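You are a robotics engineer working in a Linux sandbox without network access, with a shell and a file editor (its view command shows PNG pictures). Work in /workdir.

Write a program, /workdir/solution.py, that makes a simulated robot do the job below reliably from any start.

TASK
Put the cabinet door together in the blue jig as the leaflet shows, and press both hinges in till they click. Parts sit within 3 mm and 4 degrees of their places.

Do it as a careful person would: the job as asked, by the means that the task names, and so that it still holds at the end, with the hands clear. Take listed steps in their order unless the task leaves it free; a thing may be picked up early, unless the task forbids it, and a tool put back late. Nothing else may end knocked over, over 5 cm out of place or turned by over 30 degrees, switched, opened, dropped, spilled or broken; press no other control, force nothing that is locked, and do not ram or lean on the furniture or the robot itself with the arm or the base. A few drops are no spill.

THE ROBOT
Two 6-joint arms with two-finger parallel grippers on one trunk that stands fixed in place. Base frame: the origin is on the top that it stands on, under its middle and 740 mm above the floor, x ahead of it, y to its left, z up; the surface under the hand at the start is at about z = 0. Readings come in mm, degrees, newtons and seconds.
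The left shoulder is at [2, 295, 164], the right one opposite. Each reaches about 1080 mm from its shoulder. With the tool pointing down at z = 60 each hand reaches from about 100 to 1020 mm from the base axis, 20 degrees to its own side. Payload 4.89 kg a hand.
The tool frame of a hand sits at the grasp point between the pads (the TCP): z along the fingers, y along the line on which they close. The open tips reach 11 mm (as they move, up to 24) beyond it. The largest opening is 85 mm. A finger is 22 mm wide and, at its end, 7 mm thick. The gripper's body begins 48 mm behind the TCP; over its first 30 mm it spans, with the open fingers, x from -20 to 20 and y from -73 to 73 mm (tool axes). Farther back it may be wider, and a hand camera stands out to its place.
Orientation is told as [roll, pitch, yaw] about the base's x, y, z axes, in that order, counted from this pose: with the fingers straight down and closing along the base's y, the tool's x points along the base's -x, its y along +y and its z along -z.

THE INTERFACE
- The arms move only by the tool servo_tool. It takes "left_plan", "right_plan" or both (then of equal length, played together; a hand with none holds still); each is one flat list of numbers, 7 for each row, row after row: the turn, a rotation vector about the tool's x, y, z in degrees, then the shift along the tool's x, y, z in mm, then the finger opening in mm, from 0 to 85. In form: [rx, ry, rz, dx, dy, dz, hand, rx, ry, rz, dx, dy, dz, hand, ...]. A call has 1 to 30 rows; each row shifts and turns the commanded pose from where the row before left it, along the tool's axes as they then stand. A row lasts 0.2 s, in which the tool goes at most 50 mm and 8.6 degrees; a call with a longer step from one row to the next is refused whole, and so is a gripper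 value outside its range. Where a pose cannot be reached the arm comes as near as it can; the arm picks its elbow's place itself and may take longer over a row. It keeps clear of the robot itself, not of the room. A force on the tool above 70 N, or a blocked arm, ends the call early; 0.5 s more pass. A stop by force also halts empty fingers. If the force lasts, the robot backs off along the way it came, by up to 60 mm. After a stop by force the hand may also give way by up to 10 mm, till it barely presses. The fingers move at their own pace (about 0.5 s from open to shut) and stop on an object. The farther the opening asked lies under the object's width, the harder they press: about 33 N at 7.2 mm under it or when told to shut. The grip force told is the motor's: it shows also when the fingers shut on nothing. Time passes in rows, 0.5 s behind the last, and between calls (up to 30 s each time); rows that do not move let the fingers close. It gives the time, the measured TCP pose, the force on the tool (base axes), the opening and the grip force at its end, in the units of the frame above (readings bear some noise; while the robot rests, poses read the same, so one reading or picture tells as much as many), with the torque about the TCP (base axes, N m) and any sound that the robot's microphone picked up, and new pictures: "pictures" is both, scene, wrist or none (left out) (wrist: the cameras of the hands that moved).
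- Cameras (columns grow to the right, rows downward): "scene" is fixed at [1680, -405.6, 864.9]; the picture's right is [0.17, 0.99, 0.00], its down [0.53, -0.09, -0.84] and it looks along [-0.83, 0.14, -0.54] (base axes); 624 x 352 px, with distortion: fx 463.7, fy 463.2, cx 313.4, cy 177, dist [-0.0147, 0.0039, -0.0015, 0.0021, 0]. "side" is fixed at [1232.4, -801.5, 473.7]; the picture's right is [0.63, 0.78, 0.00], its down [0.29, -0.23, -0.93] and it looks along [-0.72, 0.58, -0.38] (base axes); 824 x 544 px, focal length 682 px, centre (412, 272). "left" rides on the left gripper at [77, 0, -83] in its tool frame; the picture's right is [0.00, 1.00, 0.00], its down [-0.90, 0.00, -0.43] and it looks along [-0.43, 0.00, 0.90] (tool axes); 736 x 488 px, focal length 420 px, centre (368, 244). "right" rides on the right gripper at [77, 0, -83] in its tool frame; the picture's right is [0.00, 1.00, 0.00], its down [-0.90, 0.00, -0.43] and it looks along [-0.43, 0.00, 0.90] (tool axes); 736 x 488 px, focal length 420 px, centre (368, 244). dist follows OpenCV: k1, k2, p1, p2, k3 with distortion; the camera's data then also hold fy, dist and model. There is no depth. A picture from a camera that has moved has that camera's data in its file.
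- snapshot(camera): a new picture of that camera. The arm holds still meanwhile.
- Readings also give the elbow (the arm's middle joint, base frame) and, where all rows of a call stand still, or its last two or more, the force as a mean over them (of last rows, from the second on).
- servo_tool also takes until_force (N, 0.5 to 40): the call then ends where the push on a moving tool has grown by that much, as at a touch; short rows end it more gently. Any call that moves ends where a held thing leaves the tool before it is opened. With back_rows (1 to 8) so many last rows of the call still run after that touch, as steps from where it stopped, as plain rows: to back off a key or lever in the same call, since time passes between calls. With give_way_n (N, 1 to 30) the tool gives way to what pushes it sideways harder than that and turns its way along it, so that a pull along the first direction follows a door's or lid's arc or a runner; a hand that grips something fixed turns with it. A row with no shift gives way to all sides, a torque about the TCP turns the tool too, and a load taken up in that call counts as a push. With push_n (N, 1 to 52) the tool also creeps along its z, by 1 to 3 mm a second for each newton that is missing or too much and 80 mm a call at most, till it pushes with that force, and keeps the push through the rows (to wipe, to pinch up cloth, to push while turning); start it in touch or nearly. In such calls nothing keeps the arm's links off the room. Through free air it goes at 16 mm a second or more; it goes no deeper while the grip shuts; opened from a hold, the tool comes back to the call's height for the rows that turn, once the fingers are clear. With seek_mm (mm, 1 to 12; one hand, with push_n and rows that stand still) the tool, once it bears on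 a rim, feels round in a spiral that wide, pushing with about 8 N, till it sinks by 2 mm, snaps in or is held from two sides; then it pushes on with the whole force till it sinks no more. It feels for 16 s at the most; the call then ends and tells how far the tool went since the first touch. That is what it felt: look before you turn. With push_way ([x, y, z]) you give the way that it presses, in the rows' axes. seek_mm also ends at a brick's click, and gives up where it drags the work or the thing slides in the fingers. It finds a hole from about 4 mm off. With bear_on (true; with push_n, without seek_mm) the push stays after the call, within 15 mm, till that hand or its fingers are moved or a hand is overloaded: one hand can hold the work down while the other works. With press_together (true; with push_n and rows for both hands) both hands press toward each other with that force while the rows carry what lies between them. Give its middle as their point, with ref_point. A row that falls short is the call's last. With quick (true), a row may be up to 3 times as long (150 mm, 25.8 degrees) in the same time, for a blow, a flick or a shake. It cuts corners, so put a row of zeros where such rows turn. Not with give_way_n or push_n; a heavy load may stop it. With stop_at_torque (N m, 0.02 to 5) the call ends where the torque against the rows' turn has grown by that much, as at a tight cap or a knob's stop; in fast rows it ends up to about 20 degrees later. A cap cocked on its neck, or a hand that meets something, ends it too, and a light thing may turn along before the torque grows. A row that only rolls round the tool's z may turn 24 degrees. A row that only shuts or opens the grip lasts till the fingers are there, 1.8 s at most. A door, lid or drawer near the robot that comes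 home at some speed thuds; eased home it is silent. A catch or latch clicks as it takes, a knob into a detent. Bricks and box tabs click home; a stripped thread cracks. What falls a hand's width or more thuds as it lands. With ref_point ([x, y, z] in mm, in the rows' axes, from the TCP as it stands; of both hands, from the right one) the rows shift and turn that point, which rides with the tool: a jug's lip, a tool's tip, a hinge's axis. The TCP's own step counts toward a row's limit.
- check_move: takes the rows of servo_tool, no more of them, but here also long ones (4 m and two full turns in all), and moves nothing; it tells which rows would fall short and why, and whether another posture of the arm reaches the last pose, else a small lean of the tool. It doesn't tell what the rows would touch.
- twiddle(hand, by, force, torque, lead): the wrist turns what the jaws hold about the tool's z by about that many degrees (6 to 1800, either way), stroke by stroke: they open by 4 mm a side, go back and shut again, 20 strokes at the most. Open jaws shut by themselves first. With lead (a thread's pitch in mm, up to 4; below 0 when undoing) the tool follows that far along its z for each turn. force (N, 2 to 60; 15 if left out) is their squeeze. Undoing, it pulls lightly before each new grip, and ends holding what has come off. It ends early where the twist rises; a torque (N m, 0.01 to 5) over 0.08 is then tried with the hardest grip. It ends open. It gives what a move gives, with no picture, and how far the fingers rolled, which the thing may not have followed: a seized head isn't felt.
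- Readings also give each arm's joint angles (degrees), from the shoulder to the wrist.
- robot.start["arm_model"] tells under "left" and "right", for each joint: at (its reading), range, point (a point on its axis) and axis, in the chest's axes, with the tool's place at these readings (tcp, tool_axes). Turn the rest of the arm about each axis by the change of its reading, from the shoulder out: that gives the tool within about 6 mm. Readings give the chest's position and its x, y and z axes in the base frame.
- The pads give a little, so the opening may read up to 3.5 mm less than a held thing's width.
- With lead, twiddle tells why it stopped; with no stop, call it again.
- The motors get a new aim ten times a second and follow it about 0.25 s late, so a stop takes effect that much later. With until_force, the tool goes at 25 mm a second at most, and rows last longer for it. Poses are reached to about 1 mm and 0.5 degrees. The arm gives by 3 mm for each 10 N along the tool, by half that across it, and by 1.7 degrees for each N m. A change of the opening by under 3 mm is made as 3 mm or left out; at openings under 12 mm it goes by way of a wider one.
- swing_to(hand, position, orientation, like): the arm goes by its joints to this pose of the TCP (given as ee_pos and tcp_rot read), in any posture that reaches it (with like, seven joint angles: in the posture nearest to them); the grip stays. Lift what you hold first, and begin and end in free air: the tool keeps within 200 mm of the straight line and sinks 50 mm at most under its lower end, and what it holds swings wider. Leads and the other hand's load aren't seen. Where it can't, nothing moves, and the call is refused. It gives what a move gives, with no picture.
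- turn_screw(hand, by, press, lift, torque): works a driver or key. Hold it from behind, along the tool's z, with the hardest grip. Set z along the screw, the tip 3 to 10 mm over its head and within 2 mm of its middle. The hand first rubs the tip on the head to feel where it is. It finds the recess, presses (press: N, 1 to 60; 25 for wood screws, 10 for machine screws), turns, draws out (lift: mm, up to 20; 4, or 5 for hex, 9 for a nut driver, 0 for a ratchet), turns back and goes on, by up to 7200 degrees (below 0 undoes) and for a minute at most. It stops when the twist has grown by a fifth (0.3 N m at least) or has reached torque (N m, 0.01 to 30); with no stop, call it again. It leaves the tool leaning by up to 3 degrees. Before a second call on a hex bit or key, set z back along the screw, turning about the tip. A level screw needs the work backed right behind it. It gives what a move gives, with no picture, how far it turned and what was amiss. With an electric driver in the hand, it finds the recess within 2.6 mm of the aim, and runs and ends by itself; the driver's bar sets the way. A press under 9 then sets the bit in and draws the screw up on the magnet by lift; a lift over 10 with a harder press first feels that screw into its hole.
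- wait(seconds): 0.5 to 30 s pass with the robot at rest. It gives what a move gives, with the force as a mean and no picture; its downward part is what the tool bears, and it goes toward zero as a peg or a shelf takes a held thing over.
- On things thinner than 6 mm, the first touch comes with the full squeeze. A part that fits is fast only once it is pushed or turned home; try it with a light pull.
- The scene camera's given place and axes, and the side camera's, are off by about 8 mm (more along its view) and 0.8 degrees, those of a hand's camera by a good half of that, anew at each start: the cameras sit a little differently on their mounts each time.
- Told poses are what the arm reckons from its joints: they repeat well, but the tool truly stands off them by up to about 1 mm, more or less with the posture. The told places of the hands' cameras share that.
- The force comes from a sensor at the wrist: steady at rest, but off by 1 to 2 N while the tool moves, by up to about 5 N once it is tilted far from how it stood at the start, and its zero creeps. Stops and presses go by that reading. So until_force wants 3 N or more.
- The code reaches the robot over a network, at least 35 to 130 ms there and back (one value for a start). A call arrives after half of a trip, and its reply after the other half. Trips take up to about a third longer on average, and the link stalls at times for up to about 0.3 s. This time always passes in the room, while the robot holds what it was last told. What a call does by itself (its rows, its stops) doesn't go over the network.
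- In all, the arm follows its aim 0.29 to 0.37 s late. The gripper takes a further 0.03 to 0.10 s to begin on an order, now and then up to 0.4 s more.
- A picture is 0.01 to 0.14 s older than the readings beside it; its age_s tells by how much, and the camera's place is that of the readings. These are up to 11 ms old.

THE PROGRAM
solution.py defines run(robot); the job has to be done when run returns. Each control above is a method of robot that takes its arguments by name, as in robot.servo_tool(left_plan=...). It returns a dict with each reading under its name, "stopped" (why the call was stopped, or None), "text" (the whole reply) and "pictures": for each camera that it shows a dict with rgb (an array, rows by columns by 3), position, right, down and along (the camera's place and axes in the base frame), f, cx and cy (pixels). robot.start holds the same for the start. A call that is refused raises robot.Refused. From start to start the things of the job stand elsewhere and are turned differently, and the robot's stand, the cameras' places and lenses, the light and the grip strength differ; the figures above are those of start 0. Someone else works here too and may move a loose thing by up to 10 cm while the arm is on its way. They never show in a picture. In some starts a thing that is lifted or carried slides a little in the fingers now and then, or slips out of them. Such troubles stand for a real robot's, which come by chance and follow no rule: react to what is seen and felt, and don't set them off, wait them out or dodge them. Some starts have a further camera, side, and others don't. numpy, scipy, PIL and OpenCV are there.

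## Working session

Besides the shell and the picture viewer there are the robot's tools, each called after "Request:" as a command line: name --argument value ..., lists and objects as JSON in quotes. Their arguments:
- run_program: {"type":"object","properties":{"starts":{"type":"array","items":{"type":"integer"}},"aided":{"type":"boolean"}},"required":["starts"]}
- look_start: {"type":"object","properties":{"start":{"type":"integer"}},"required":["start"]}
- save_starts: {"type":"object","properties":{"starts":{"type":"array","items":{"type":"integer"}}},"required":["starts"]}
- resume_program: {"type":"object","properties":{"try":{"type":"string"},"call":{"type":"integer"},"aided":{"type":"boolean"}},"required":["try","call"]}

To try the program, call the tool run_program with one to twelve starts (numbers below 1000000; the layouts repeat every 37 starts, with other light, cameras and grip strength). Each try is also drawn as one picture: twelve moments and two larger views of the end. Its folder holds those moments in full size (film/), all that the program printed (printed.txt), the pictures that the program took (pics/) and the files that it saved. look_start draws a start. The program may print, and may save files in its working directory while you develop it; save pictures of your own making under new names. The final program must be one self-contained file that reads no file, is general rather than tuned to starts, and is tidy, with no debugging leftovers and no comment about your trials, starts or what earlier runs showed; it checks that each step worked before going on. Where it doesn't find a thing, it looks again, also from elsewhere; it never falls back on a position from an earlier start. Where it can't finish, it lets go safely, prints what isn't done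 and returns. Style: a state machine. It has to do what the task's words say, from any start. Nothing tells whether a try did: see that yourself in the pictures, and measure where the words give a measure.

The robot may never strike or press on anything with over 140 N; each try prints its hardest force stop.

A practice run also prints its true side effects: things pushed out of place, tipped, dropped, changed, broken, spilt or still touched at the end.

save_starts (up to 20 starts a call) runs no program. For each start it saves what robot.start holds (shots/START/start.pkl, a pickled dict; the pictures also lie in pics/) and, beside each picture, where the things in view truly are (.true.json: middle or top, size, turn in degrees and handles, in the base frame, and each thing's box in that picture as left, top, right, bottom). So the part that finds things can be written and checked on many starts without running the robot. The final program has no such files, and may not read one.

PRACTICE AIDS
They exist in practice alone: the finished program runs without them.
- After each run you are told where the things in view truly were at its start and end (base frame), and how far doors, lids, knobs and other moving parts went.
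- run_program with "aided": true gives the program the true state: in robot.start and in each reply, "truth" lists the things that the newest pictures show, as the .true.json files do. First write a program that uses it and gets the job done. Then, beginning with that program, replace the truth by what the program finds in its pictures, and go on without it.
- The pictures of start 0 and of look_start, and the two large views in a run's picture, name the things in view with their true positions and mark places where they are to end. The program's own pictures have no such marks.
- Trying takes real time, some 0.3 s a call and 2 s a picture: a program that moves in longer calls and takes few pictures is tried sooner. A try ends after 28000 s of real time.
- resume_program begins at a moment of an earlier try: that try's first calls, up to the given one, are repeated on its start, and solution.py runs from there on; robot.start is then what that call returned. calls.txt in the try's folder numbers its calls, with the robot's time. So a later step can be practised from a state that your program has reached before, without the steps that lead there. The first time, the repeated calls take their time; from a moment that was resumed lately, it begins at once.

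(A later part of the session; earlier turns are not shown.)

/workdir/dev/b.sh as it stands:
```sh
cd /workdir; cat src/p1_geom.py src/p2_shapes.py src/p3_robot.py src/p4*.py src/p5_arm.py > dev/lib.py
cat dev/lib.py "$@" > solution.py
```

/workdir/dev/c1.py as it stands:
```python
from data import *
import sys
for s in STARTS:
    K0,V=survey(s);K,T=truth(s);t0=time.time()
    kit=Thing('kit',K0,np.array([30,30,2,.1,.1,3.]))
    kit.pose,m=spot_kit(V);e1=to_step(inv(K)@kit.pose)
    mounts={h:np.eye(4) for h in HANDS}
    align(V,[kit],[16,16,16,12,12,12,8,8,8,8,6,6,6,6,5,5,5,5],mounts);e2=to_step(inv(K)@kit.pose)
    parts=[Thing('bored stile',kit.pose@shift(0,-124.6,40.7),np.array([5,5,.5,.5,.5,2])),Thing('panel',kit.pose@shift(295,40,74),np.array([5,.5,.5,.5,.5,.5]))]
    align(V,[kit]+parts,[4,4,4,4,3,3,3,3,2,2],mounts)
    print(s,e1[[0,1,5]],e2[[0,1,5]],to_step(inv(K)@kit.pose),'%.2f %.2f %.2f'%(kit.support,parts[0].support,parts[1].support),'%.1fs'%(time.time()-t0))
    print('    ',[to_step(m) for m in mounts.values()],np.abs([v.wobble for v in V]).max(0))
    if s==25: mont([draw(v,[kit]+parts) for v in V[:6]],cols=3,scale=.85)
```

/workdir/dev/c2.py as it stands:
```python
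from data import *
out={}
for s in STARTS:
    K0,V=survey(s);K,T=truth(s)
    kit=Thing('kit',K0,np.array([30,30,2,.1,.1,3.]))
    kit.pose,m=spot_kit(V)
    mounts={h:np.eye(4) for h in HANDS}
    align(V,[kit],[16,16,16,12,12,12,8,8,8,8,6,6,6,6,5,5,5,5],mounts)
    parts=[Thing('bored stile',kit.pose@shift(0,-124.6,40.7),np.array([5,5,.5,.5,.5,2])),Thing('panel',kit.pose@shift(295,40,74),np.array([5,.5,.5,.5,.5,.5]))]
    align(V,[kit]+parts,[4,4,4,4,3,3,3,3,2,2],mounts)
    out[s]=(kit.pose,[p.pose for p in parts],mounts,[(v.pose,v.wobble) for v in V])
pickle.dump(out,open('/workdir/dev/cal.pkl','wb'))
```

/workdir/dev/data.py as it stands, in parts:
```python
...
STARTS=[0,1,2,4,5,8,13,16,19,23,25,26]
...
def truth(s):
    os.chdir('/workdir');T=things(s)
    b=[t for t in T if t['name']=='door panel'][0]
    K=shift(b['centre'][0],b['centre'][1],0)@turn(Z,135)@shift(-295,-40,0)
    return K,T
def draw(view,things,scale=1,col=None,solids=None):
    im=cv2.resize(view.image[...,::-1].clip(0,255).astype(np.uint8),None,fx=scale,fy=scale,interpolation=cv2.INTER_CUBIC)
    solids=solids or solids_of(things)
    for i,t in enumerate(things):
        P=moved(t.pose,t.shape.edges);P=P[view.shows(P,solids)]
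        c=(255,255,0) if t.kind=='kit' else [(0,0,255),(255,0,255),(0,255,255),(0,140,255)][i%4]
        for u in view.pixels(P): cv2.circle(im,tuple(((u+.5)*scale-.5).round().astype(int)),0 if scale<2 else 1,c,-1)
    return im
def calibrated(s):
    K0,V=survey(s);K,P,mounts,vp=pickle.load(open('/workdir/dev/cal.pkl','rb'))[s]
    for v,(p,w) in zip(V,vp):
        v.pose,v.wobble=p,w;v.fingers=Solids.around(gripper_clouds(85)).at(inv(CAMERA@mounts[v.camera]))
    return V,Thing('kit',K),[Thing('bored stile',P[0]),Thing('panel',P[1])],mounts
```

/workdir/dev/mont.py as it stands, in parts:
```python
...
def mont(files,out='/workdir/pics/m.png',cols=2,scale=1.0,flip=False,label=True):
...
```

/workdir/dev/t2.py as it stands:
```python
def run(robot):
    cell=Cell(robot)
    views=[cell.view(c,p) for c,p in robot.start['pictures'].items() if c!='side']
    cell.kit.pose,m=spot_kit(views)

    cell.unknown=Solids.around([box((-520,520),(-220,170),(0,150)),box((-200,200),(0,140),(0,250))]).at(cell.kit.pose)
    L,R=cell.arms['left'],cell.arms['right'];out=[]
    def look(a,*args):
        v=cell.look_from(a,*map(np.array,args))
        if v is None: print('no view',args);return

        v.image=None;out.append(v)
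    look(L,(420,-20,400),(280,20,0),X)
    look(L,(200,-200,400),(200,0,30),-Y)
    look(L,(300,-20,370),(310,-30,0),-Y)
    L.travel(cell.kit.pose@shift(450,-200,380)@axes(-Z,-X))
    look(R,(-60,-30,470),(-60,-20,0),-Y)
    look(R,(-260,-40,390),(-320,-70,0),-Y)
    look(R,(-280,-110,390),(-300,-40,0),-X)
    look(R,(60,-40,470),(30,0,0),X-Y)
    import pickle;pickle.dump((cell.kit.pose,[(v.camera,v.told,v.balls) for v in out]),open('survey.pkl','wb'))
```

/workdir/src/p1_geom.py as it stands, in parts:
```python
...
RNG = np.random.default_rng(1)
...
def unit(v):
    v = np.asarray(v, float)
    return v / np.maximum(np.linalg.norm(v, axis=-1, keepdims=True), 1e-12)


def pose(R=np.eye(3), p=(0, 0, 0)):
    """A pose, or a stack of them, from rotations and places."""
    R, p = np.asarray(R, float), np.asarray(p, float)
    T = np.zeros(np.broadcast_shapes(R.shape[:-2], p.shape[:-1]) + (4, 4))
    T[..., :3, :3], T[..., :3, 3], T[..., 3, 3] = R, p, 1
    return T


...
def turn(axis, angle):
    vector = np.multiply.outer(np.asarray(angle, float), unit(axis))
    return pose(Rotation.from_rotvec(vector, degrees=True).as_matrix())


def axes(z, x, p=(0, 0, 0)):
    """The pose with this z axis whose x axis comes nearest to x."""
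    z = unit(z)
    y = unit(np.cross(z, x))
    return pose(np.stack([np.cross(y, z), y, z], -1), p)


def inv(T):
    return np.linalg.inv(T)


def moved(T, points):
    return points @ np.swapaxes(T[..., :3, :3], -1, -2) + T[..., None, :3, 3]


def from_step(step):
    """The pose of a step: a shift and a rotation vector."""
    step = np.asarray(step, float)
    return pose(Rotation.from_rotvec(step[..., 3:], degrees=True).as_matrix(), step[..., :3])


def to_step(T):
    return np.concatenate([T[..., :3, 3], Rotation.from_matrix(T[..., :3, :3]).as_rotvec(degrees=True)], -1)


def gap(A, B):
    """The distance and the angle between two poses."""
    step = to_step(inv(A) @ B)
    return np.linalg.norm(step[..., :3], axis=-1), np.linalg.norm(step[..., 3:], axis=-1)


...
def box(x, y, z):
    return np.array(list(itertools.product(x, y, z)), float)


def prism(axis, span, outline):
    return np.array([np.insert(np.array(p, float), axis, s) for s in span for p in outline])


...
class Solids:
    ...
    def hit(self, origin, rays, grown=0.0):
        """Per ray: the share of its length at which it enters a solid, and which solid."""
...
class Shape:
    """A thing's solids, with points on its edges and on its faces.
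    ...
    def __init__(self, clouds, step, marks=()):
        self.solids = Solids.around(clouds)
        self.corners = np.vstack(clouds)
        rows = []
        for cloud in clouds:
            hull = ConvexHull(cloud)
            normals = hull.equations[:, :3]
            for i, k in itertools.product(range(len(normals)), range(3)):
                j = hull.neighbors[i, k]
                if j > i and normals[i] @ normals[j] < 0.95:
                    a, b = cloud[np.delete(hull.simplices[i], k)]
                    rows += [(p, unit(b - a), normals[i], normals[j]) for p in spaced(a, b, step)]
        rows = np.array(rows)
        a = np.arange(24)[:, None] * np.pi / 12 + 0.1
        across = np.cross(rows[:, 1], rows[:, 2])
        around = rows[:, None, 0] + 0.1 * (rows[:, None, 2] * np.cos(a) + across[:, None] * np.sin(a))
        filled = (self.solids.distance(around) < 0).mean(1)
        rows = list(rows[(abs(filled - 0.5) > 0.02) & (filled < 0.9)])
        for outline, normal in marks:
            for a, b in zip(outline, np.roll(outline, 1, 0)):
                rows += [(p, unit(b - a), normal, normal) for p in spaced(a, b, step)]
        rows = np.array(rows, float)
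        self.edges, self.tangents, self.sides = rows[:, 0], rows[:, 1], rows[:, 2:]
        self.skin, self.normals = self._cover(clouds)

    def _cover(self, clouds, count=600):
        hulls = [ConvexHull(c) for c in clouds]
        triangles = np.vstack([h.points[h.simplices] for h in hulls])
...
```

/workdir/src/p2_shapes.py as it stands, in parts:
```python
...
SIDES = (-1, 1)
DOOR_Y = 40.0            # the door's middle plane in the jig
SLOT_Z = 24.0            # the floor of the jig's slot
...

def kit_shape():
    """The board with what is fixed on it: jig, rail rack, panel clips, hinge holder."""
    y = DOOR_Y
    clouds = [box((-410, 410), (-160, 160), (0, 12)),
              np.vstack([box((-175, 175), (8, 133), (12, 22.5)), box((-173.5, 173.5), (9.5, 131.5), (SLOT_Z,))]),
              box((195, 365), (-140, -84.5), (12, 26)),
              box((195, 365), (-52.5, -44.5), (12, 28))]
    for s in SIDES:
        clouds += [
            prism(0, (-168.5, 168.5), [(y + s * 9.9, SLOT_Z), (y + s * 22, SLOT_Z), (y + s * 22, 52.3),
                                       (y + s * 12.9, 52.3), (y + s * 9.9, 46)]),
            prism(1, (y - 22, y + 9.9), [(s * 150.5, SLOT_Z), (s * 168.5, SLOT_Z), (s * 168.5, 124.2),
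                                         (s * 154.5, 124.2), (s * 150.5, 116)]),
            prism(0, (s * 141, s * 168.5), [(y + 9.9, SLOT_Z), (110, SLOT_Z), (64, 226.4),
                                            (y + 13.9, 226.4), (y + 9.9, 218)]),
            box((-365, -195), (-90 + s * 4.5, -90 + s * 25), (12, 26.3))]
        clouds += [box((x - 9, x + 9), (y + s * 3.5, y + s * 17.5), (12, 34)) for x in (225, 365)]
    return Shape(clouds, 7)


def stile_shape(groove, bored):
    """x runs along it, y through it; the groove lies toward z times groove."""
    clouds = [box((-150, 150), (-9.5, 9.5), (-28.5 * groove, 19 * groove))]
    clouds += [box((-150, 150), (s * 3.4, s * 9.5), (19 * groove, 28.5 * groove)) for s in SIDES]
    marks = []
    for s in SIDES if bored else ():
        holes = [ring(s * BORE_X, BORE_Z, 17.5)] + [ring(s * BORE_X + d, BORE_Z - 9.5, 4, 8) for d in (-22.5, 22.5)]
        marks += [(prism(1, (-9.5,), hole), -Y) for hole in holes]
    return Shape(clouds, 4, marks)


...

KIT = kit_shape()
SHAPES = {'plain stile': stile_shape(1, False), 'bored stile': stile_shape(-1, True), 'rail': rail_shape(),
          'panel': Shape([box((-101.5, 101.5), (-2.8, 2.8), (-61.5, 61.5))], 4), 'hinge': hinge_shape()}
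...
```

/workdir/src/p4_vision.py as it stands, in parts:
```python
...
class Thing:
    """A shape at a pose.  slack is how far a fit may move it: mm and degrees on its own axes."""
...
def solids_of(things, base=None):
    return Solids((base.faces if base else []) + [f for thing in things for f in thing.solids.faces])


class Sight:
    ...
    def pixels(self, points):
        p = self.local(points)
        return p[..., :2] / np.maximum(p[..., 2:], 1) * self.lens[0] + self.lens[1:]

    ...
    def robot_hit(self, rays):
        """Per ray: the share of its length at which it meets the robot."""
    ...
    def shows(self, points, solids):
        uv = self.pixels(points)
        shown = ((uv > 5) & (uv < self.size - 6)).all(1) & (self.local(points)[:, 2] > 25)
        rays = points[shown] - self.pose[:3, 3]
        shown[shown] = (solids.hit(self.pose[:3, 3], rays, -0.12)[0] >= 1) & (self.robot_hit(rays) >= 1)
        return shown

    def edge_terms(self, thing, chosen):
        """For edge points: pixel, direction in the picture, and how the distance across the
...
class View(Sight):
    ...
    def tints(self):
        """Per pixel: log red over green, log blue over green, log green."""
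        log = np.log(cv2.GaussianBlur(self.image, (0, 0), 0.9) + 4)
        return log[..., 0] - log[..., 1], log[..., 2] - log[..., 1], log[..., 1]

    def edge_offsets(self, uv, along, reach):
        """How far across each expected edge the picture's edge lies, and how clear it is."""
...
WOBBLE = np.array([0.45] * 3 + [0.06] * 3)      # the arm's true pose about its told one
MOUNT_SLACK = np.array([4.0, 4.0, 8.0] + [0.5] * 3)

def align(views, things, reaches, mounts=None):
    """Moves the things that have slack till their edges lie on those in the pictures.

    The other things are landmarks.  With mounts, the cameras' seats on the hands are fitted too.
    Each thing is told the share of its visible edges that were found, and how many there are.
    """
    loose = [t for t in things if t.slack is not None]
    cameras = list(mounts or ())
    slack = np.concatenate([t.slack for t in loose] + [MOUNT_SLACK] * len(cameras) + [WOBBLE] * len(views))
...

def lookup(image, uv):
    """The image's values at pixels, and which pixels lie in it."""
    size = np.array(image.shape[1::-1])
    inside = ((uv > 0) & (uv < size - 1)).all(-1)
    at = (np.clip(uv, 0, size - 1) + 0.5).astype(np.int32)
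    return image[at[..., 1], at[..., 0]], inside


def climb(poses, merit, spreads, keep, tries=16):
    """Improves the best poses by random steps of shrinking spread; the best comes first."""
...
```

View /workdir/pics/m.png

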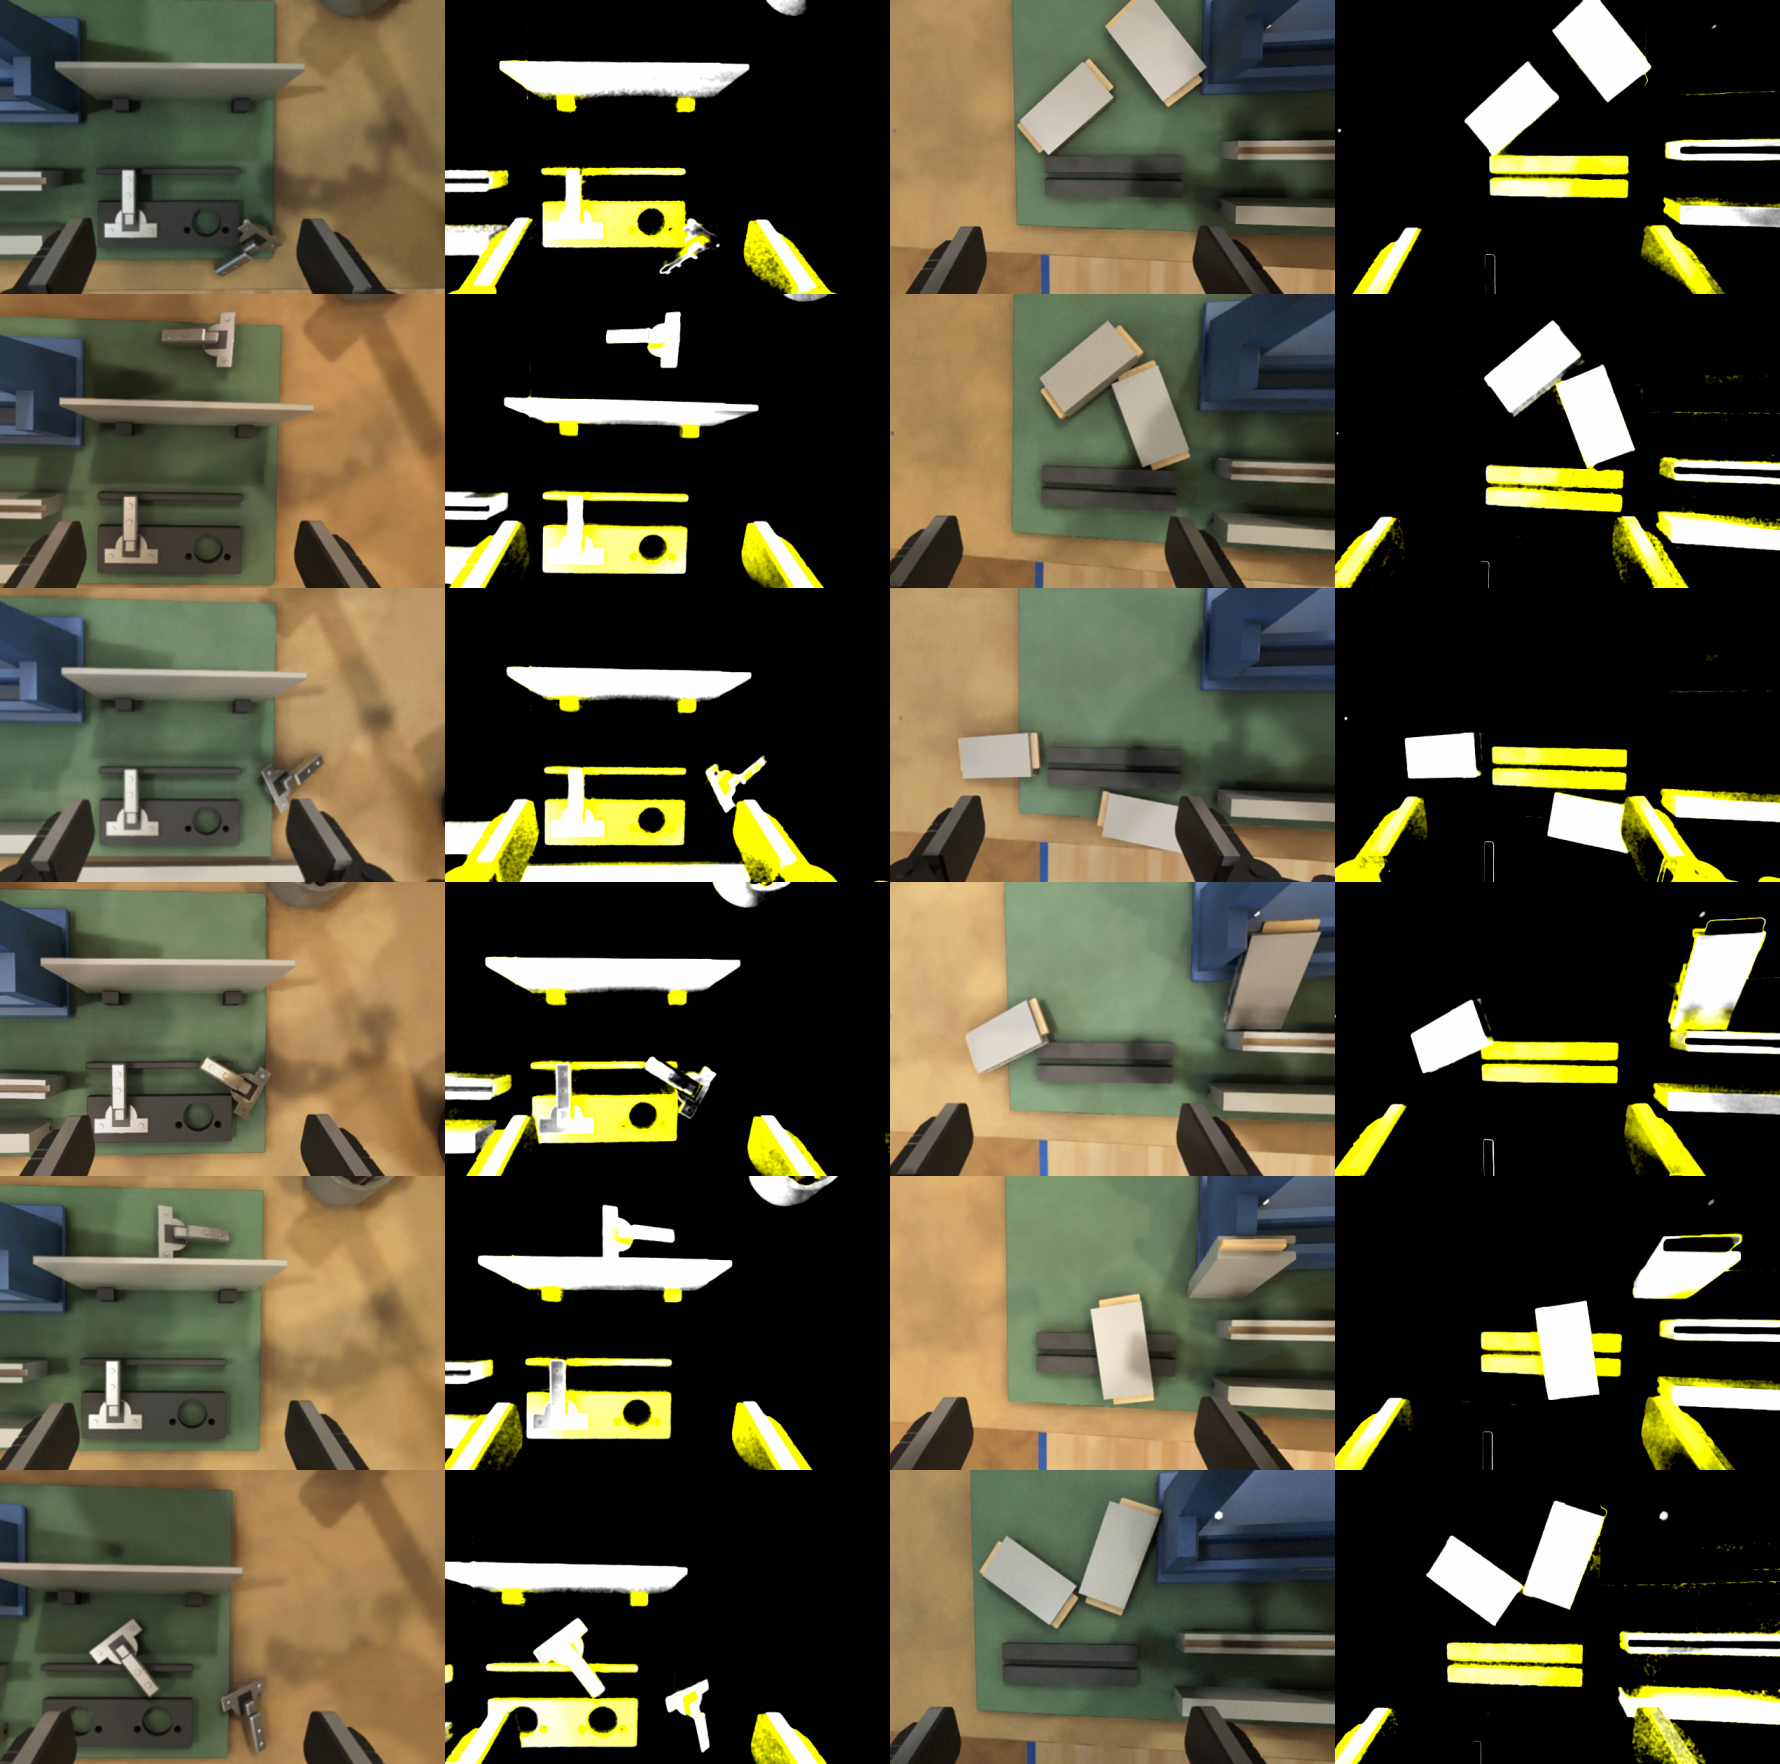

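```bash
cd /workdir && python3 - <<'E'
import re
p='src/p1_geom.py';s=open(p).read()
s=s.replace("""        self.skin, self.normals = self._cover(clouds)
""","""        self.skin, self.normals = self._cover(clouds)
        self.middle = (self.corners.min(0) + self.corners.max(0)) / 2
        self.outline = RNG.permutation(len(rows))
""")
open(p,'w').write(s)
p='src/p2_shapes.py';s=open(p).read()
a=s.index('def kit_shape');b=s.index('def stile_shape')
s=s[:a]+'''def kit_solids():
    """The board, the jig, and the dark holders on the board: hinge holder, rail rack, panel clips."""
    y = DOOR_Y
    board = [box((-410, 410), (-160, 160), (0, 12))]
    jig = [np.vstack([box((-175, 175), (8, 133), (12, 22.5)), box((-173.5, 173.5), (9.5, 131.5), (SLOT_Z,))])]
    holders = [box((195, 365), (-140, -84.5), (12, 26)), box((195, 365), (-52.5, -44.5), (12, 28))]
    for s in SIDES:
        jig += [prism(0, (-168.5, 168.5), [(y + s * 9.9, SLOT_Z), (y + s * 22, SLOT_Z), (y + s * 22, 52.3),
                                           (y + s * 12.9, 52.3), (y + s * 9.9, 46)]),
                prism(1, (y - 22, y + 9.9), [(s * 150.5, SLOT_Z), (s * 168.5, SLOT_Z), (s * 168.5, 124.2),
                                             (s * 154.5, 124.2), (s * 150.5, 116)]),
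                prism(0, (s * 141, s * 168.5), [(y + 9.9, SLOT_Z), (110, SLOT_Z), (64, 226.4),
                                                (y + 13.9, 226.4), (y + 9.9, 218)])]
        holders += [box((-365, -195), (-90 + s * 4.5, -90 + s * 25), (12, 26.3))]
        holders += [box((x - 9, x + 9), (y + s * 3.5, y + s * 17.5), (12, 34)) for x in (225, 365)]
    return board, jig, holders


'''+s[b:]
s=s.replace("KIT = kit_shape()","KIT = Shape(sum(kit_solids(), []), 7)\nKIT_COLOURS = np.repeat(np.arange(3), [len(group) for group in kit_solids()])")
open(p,'w').write(s)
E
cat > src/p4b_search.py <<'E'


# ---------------------------------------------------------------- finding the parts

class Clues:
    """What one picture says about where a part may be: pixels that nothing known explains, and edges."""

    CELL = 4

    def __init__(self, view, kit, known):
        self.view = view
        columns, rows = view.size // self.CELL
        grid = np.stack(np.meshgrid(np.arange(columns), np.arange(rows)), -1).reshape(-1, 2)
        rays, eye = view.rays((grid + 0.5) * self.CELL - 0.5), view.pose[:3, 3]
        depth, which = solids_of([kit] + known).hit(eye, rays)
        ground = np.where(which < 0, 3, np.append(KIT_COLOURS, 4)[np.minimum(which, len(KIT_COLOURS))])
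        robot = view.robot_hit(rays)
        table = moved(inv(kit.pose), eye + rays * (-eye[2] / np.minimum(rays[:, 2:], -1e-6)))
        ground[(ground == 3) & ((abs(table[:, 0]) > 640) | (abs(table[:, 1] + 20) > 250))] = 4
        ground[robot < depth] = 4

        def spread_out(values):
            return cv2.resize(values.reshape(rows, columns), tuple(view.size), interpolation=cv2.INTER_NEAREST)

        red, blue, light = view.tints()
        green = (red < -0.05) & (blue < -0.12) & (light > 3.8)
        if green.sum() < 500:
            red, blue, light = red + 0.17, blue + 0.29, light - 4.8
        else:
            red, blue, light = (c - np.median(c[green]) for c in (red, blue, light))
        unlike = [(np.hypot(red, blue) - 0.13) / 0.05, (0.3 - blue + red) / 0.15,
                  np.maximum((light + 0.1) / 0.15, np.minimum(red - blue - 0.15, light + 0.8) / 0.08),
                  (np.maximum(blue + 0.12, 0) * 0.85 + (0.39 - red) * 0.55 - 0.12) / 0.06, np.zeros_like(red)]
        self.strange = np.ones_like(red)
        for colour, measure in enumerate(unlike):
            near = cv2.dilate(spread_out((ground == colour).astype(np.uint8)), np.ones((5, 5))) > 0
            self.strange[near] = np.clip(measure[near], -1, self.strange[near])
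        self.depth = spread_out(np.minimum(depth, robot).astype(np.float32))

        gx, gy = (cv2.Sobel(np.log(view.image + 12), cv2.CV_32F, *d) / 8 for d in ((1, 0), (0, 1)))
        grain = np.stack([(gy * gy - gx * gx).sum(2), -2 * (gx * gy).sum(2)], -1)
        power = np.linalg.norm(grain, axis=2, keepdims=True)
        self.grains = {0: grain / (power + 0.004)}

    def grain(self, level):
        """The edges' doubled directions, blurred over 2 ** level pixels."""
        if level not in self.grains:
            self.grains[level] = cv2.GaussianBlur(self.grains[0], (0, 0), 2 ** level) * np.hypot(1, 0.7 * 2 ** level)
        return self.grains[level]

    def _sample(self, image, p):
        uv = p[..., :2] / np.maximum(p[..., 2:], 1) * self.view.lens[0] + self.view.lens[1:]
        depth, inside = lookup(self.depth, uv)
        return lookup(image, uv)[0], inside & (p[..., 2] < depth + 8) & (p[..., 2] > 25)

    def at(self, points):
        value, shown = self._sample(self.strange, self.view.local(points))
        return value * shown

    def merit(self, shape, poses, blur, count):
        """For each pose: how well the shape covers strange pixels, and its edges lie on edges."""
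        merits = np.zeros(len(poses))
        middles = moved(poses, shape.middle[None])[:, 0]
        uv, distance = self.view.pixels(middles), self.view.local(middles)[:, 2]
        border = np.ptp(shape.corners, axis=0).max() / 2 * self.view.lens[0] / np.maximum(distance[:, None], 1)
        near = ((uv > -border) & (uv < self.view.size + border)).all(1) & (distance > 0)
        if not near.any():
            return merits
        M = (inv(self.view.pose) @ poses[near]).astype(np.float32)
        turned = M[:, :3, :3].swapaxes(1, 2)
        p = moved(M, shape.skin[:count].astype(np.float32))
        facing = -(shape.normals[:count].astype(np.float32) @ turned * p).sum(2) / np.linalg.norm(p, axis=2)
        value, shown = self._sample(self.strange, p)
        cover = (np.maximum(facing, 0) * value * shown).mean(1)

        some = shape.outline[:count]
        p, t = moved(M, shape.edges[some].astype(np.float32)), shape.tangents[some].astype(np.float32) @ turned
        front = np.minimum(*((shape.sides[some, k].astype(np.float32) @ turned * p).sum(2) for k in (0, 1))) < 0
        dx, dy = (t[..., k] - p[..., k] / np.maximum(p[..., 2], 1) * t[..., 2] for k in (0, 1))
        length = np.hypot(dx, dy) + 1e-6
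        level = int(np.clip(np.round(np.log2(blur * self.view.lens[0] / np.median(distance[near]))), 0, 4))
        grain, shown = self._sample(self.grain(level), p)
        match = np.clip((grain[..., 0] * (dx * dx - dy * dy) + grain[..., 1] * 2 * dx * dy) / length ** 2, -0.2, 0.9)
        merits[near] = 2.5 * cover + 2.5 * ((match - 0.15) * length * front * shown).mean(1)
        return merits


RESTS = {'plain stile': [(Z, 5), (-Z, 1), (Y, 2), (-Y, 2)],
         'bored stile': [(Z, 5), (-Z, 1), (Y, 2), (-Y, 2)],
         'panel': [(Z, 2), (Y, 2)],
         'rail': [(Y, 6), (X, 1), (-X, 1), (Z, 1), (Y + Z, 1), (Z - Y, 1)],
         'hinge': [(Z, 12), (-Z, 2), (Y, 1), (-Y, 1), (X, 1)]}      # a part's upward axis, and how usual it is
TWINS = {'plain stile': [turn(X, 180)], 'bored stile': [turn(X, 180), turn(Y, 180), turn(Z, 180)],
         'panel': [], 'rail': [turn(Z, 180)], 'hinge': []}           # turns that leave the outline nearly alike
FREE = np.array([8.0] * 3 + [8.0] * 3)


def guesses(kind, clues, kit, near, count):
    """Poses that put the part where all pictures show something strange."""
    points = []
    for clue in clues:
        rows, columns = np.nonzero(cv2.erode(clue.strange, np.ones((4, 4))) > 0.5)
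        pick = RNG.integers(0, len(rows), 3000) if len(rows) else []
        rays, eye = clue.view.rays(np.c_[columns[pick], rows[pick]]), clue.view.pose[:3, 3]
        heights = 10 + RNG.exponential(35, len(rays))
        points.append(eye + rays * ((heights - eye[2]) / np.minimum(rays[:, 2], -1e-3))[:, None])
    points = np.vstack(points)
    votes, local = np.array([clue.at(points) for clue in clues]), moved(inv(kit.pose), points)
    good = (votes.min(0) > -0.5) & (abs(local[:, 0]) < 600) & (abs(local[:, 1] + 20) < 230)
    if near is not None:
        good &= np.linalg.norm(points[:, :2] - near[:2], axis=1) < 220
    if good.sum() < 5:
        return np.zeros((0, 4, 4))
    weights = np.maximum(votes.sum(0), 0.1)[good] ** 2
    points = points[good][RNG.choice(good.sum(), count, p=weights / weights.sum())]
    ups, shares = map(np.array, zip(*RESTS[kind]))
    lean = RNG.normal(size=(count, 3)) * RNG.random((count, 1)) * (0.06 if 'stile' in kind else 0.35)
    ups = unit(ups[RNG.choice(len(ups), count, p=shares / shares.sum())]) + lean
    poses = inv(axes(ups, RNG.normal(size=(count, 3))))
    shape = SHAPES[kind]
    spots = moved(poses, shape.skin[RNG.integers(0, len(shape.skin), (count, 3))])
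    poses[:, :3, 3] = points - spots[np.arange(count), spots[..., 2].argmax(1)]
    return poses[moved(poses, shape.corners[::3])[..., 2].min(1) > -6]


def best_fit(kind, poses, clues, spreads, keep):
    """Of these rough poses, the one that comes to fit best, as a thing with its merit."""
    shape = SHAPES[kind]
    lever = np.degrees(1.6 / np.sqrt(np.ptp(shape.corners, axis=0) ** 2 @ (1 - np.eye(3))))

    def merit(poses, spread, count=90):
        sunk = np.maximum(-moved(poses, shape.corners[::3])[..., 2].min(1) - 2, 0)
        return sum(clue.merit(shape, poses, 0.8 * spread[0], count) for clue in clues) - 0.05 * sunk

    poses = climb(poses, merit, [s * np.r_[1, 1, 1, np.minimum(lever, 2)] for s in spreads], keep)
    rivals = []
    for T in poses:
        if len(rivals) < 3 and all(gap(T, U)[0] > 4 or gap(T, U)[1] > 6 for U in rivals):
            rivals.append(T)
    things = [Thing(kind, T @ twin, FREE) for T in rivals for twin in [np.eye(4)] + TWINS[kind]]
    return things, lambda thing: merit(thing.pose[None], [0.8], 600)[0]


def search(kind, views, kit, known, near=None):
    """Looks for a part of this kind among what the known things leave unexplained."""
    clues = [Clues(view, kit, known) for view in views]
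    poses = guesses(kind, clues, kit, near, 6000)
    if not len(poses):
        return None
    things, merit = best_fit(kind, poses, clues, [7, 4, 2, 1], [120, 50, 20, 10])
    for thing in things:
        align(views, [thing], [5, 4, 4, 3, 3, 2, 2], hiding=[kit] + known)
        thing.merit = merit(thing)
    return sorted(things, key=lambda thing: -thing.merit)
E
python3 - <<'E'
p='/workdir/src/p4_vision.py';s=open(p).read()
a=s.index('def align');b=s.index('def lookup')
s=s[:a]+'''def align(views, things, reaches, mounts=None, hiding=(), wobble=False):
    """Moves the things that have slack till their edges lie on those in the pictures.

    The other things are landmarks; the hiding ones only stand in the way.  With wobble, each
    camera's pose is fitted too, and with mounts its seat on the hand.  Each thing is told the
    share of its visible edges that were found, and how many there are.
    """
    loose = [t for t in things if t.slack is not None]
    cameras = list(mounts or ())
    shaky = views if wobble else []
    slack = np.concatenate([t.slack for t in loose] + [MOUNT_SLACK] * len(cameras) + [WOBBLE] * len(shaky))
    blocks = np.arange(len(slack)).reshape(-1, 6)
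    origins = [t.pose for t in loose]
    seats = [view.pose @ inv(from_step(view.wobble)) for view in shaky]
    state = np.concatenate([np.zeros(6 * len(loose))] + [to_step(mounts[c]) for c in cameras]
                           + [view.wobble for view in shaky])
    for turn_number, reach in enumerate(reaches):
        if turn_number in (0, len(reaches) // 2):
            solids = solids_of([*things, *hiding])
            shown = [[view.shows(moved(t.pose, t.shape.edges), solids) for t in things] for view in views]
        normal, pull = np.diag(slack ** -2.0), -state / slack ** 2
        found, visible = np.zeros((2, len(things)))
        for v, view in enumerate(views):
            for i, thing in enumerate(things):
                if shown[v][i].sum() < 3:
                    continue
                uv, along, facing, by_thing, by_camera = view.edge_terms(thing, shown[v][i])
                offset, clear = view.edge_offsets(uv, along, reach)
                weight = 0.15 * clear * facing / (1 + (offset / (0.3 * reach)) ** 2)
                found[i] += (facing * np.minimum(2 * clear, 1) * (abs(offset) < 1.2)).sum()
                visible[i] += facing.sum()
                terms = [(blocks[len(loose) + len(cameras) + v], by_camera)] if wobble else []
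                if view.camera in cameras:
                    terms.append((blocks[len(loose) + cameras.index(view.camera)], by_camera))
                if thing in loose:
                    terms.append((blocks[loose.index(thing)], by_thing))
                if terms:
                    index, J = np.concatenate([t[0] for t in terms]), np.hstack([t[1] for t in terms])
                    normal[np.ix_(index, index)] += J.T @ (J * weight[:, None])
                    pull[index] += J.T @ (weight * offset)
        state = state + np.linalg.solve(normal, pull) * (1.5 if reach > 2 else 1)
        steps = state.reshape(-1, 6)
        for thing, origin, step in zip(loose, origins, steps):
            thing.pose = origin @ from_step(step)
        for camera, step in zip(cameras, steps[len(loose):]):
            mounts[camera] = from_step(step)
        for view, seat, step in zip(shaky, seats, steps[len(loose) + len(cameras):]):
            view.wobble = step
            view.pose = (view.told @ mounts[view.camera] if view.camera in cameras else seat) @ from_step(step)
    for thing, good, count in zip(things, found, visible):
        thing.support, thing.seen = good / max(count, 1), count


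'''+s[b:]
open(p,'w').write(s)
E
sed -i 's/src\/p4\*.py/src\/p4_vision.py src\/p4b_search.py/' dev/b.sh; sh dev/b.sh dev/t2.py; cd dev; sed -i 's/,mounts)$/,mounts,wobble=True)/; s/,mounts);/,mounts,wobble=True);/' c1.py c2.py
cat > c5.py <<'E'
from data import *
NAME={'plain stile':'plain stile','rail':'tenoned rail','hinge':'press-in hinge'}
ims=[];res={}
for s in ([int(a) for a in sys.argv[1:]] or STARTS):
    V,kit,parts,mounts=calibrated(s);K,T=truth(s)
    for kind in ['plain stile','rail','rail','hinge','hinge']:
        t0=time.time();R=search(kind,V,kit,parts)
        if not R: print(s,kind,'none');continue
        b=R[0];c=moved(K@inv(kit.pose)@b.pose,np.array([[23,0,3.] if kind=='hinge' else [0,0,0]]))[0]
        tr=min([t for t in T if t['name']==NAME[kind]],key=lambda t:np.linalg.norm(c-t['centre']))
        print(s,'%-11s'%kind,(c-tr['centre']).round(1),'up',b.pose[2,:3],'tilt',tr['tilt'],'sup %.2f seen %4d'%(b.support,b.seen),np.array([r.merit for r in R]),'%.1fs'%(time.time()-t0))
        parts.append(b)
    res[s]=[(p.kind,p.pose) for p in parts]
    ims+=[draw(V[i],parts,solids=solids_of([kit]+parts))[:420,100:] for i in (2,4)]
mont(ims[:12],cols=4,scale=.75)
if len(res)>10: pickle.dump(res,open('/workdir/dev/parts.pkl','wb'))
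E
python3 c5.py 0 4 8 13 16 25
```

```text
0 plain stile [-0.1  0.8 -0.9] up [-0. -0.  1.] tilt 0 sup 0.96 seen 1792 [6.42 6.42 5.74 5.32 5.32 4.68] 5.5s
0 rail        [ 0.7 -1.1  0. ] up [ 0.03  1.   -0.  ] tilt 90 sup 0.89 seen 1092 [6.02 6.01 6.   4.99 4.98 4.98] 4.6s
0 rail        [0.3 0.1 0.5] up [ 0.23 -0.97  0.01] tilt 90 sup 0.87 seen  933 [5.05 5.04 5.   4.99 4.94 4.84] 4.8s
0 hinge       [-0.   0.2  1.1] up [0.01 0.   1.  ] tilt 0 sup 0.86 seen 1736 [6.33 6.33 6.32] 4.0s
0 hinge       [  31.4 -421.2  -19.6] up [ 0.16 -0.12 -0.98] tilt 0 sup 0.52 seen 1230 [2.5  2.35 2.26] 3.4s
4 plain stile [ 3.6 -3.9 -0.6] up [ 0. -0.  1.] tilt 0 sup 0.84 seen 1939 [5.79 5.69 5.69 4.34 4.29 4.06] 5.3s
4 rail        [ 0.4 -0.2  1. ] up [ 0.  1. -0.] tilt 90 sup 0.91 seen 1210 [6.38 6.38 5.85 5.82 5.69 5.69] 3.2s
4 rail        [0.2 2.3 2.8] up [ 0.18  0.98 -0.01] tilt 90 sup 0.66 seen 1169 [5.05 4.98 4.92 4.85 4.24 4.13] 3.0s
4 hinge       [-0.4  0.3  0.8] up [-0.  0.  1.] tilt 0 sup 0.87 seen 1686 [6.6  6.58 6.58] 3.5s
4 hinge       [-0.3  0.2 -0.1] up [-0.28 -0.    0.96] tilt 17 sup 0.86 seen 1343 [4.84 4.81 4.8 ] 3.7s
8 plain stile [ 130.2 -672.1   16.9] up [-0.04  0.93 -0.37] tilt 90 sup 0.72 seen  996 [3.72 3.47 3.32 2.56 2.45 2.35] 5.3s
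8 rail        [ 0.7 -1.  -0.5] up [0.04 1.   0.01] tilt 90 sup 0.80 seen 1106 [4.54 4.33 4.33 4.27 4.25 4.05] 3.4s
8 rail        [ 1.1 -0.9  1.4] up [-0.01  0.99  0.11] tilt 98 sup 0.90 seen  945 [4.28 4.27 4.02 3.98 3.72 3.49] 3.0s
8 hinge       [-0.  -0.5  1.2] up [0.01 0.01 1.  ] tilt 0 sup 0.86 seen 1459 [5.51 5.51 5.51] 3.5s
8 hinge       [ 0.6  2.  -2.4] up [-0.32  0.12  0.94] tilt 26 sup 0.61 seen 1130 [2.89 2.89 2.03] 3.0s
13 plain stile [-0.2  0.4 -0.3] up [-0.   -0.01  1.  ] tilt 0 sup 0.97 seen 2018 [6.38 5.93 5.73 5.23 5.14 4.78] 4.3s
13 rail        [-0.4  0.   1.1] up [ 0.   -0.82  0.57] tilt 55 sup 0.86 seen 1301 [6.52 6.46 6.38 6.29 6.11 5.8 ] 4.6s
13 rail        [ 0.5 -3.2 -6.6] up [-0.06  0.98  0.18] tilt 102 sup 0.76 seen 1199 [4.88 4.84 4.25 4.05 4.03 3.48] 4.4s
13 hinge       [-0.1  0.2  1.2] up [-0.  0.  1.] tilt 0 sup 0.90 seen 1742 [6.59 6.58 6.58] 5.0s
13 hinge       [-0.   0.4  0.6] up [0.06 0.07 1.  ] tilt 5 sup 0.90 seen 1010 [3.78 3.77 3.75] 3.2s
16 plain stile [ 0.1  0.8 -0.4] up [-0. -0.  1.] tilt 0 sup 0.95 seen 1926 [6.13 6.13 5.84 4.82 4.78 4.6 ] 4.6s
16 rail        [-0.1  0.5  0.4] up [-0.01 -1.    0.  ] tilt 90 sup 1.00 seen  754 [5.43 5.42 5.41 5.29 5.28 5.27] 3.5s
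16 rail        [0.2 0.  1.6] up [-0.01  0.21  0.98] tilt 12 sup 0.85 seen 1223 [4.33 2.78 2.77 2.73 2.68 2.65] 3.8s
16 hinge       [-0.2  0.3  1.1] up [0.01 0.   1.  ] tilt 0 sup 0.89 seen 1733 [6.65 6.65 6.65] 3.8s
16 hinge       [-0.7  0.1  0.2] up [-0.29  0.01  0.96] tilt 17 sup 0.88 seen 1017 [3.7  3.69 3.68] 3.8s
25 plain stile [ 0.3  0.1 -0.4] up [-0.   -0.01  1.  ] tilt 0 sup 0.91 seen 1959 [6.21 6.18 5.4  4.32 4.3  4.3 ] 4.8s
25 rail        [0.3 0.4 2.3] up [0.04 1.   0.04] tilt 90 sup 0.79 seen 1142 [5.7  5.68 5.6  5.51 5.5  5.5 ] 4.4s
25 rail        [-0.2  0.1  1.7] up [ 0.37 -0.93  0.  ] tilt 90 sup 0.99 seen  747 [3.62 3.44 2.97 2.83 2.62 2.61] 4.2s
25 hinge       [-0.2  0.3  1. ] up [0. 0. 1.] tilt 0 sup 0.89 seen 1712 [6.58 6.57 6.57] 4.8s
25 hinge       [-0.7  0.2  0.1] up [-0.29 -0.    0.96] tilt 17 sup 0.87 seen  941 [4.09 4.07 4.06] 4.6s
```

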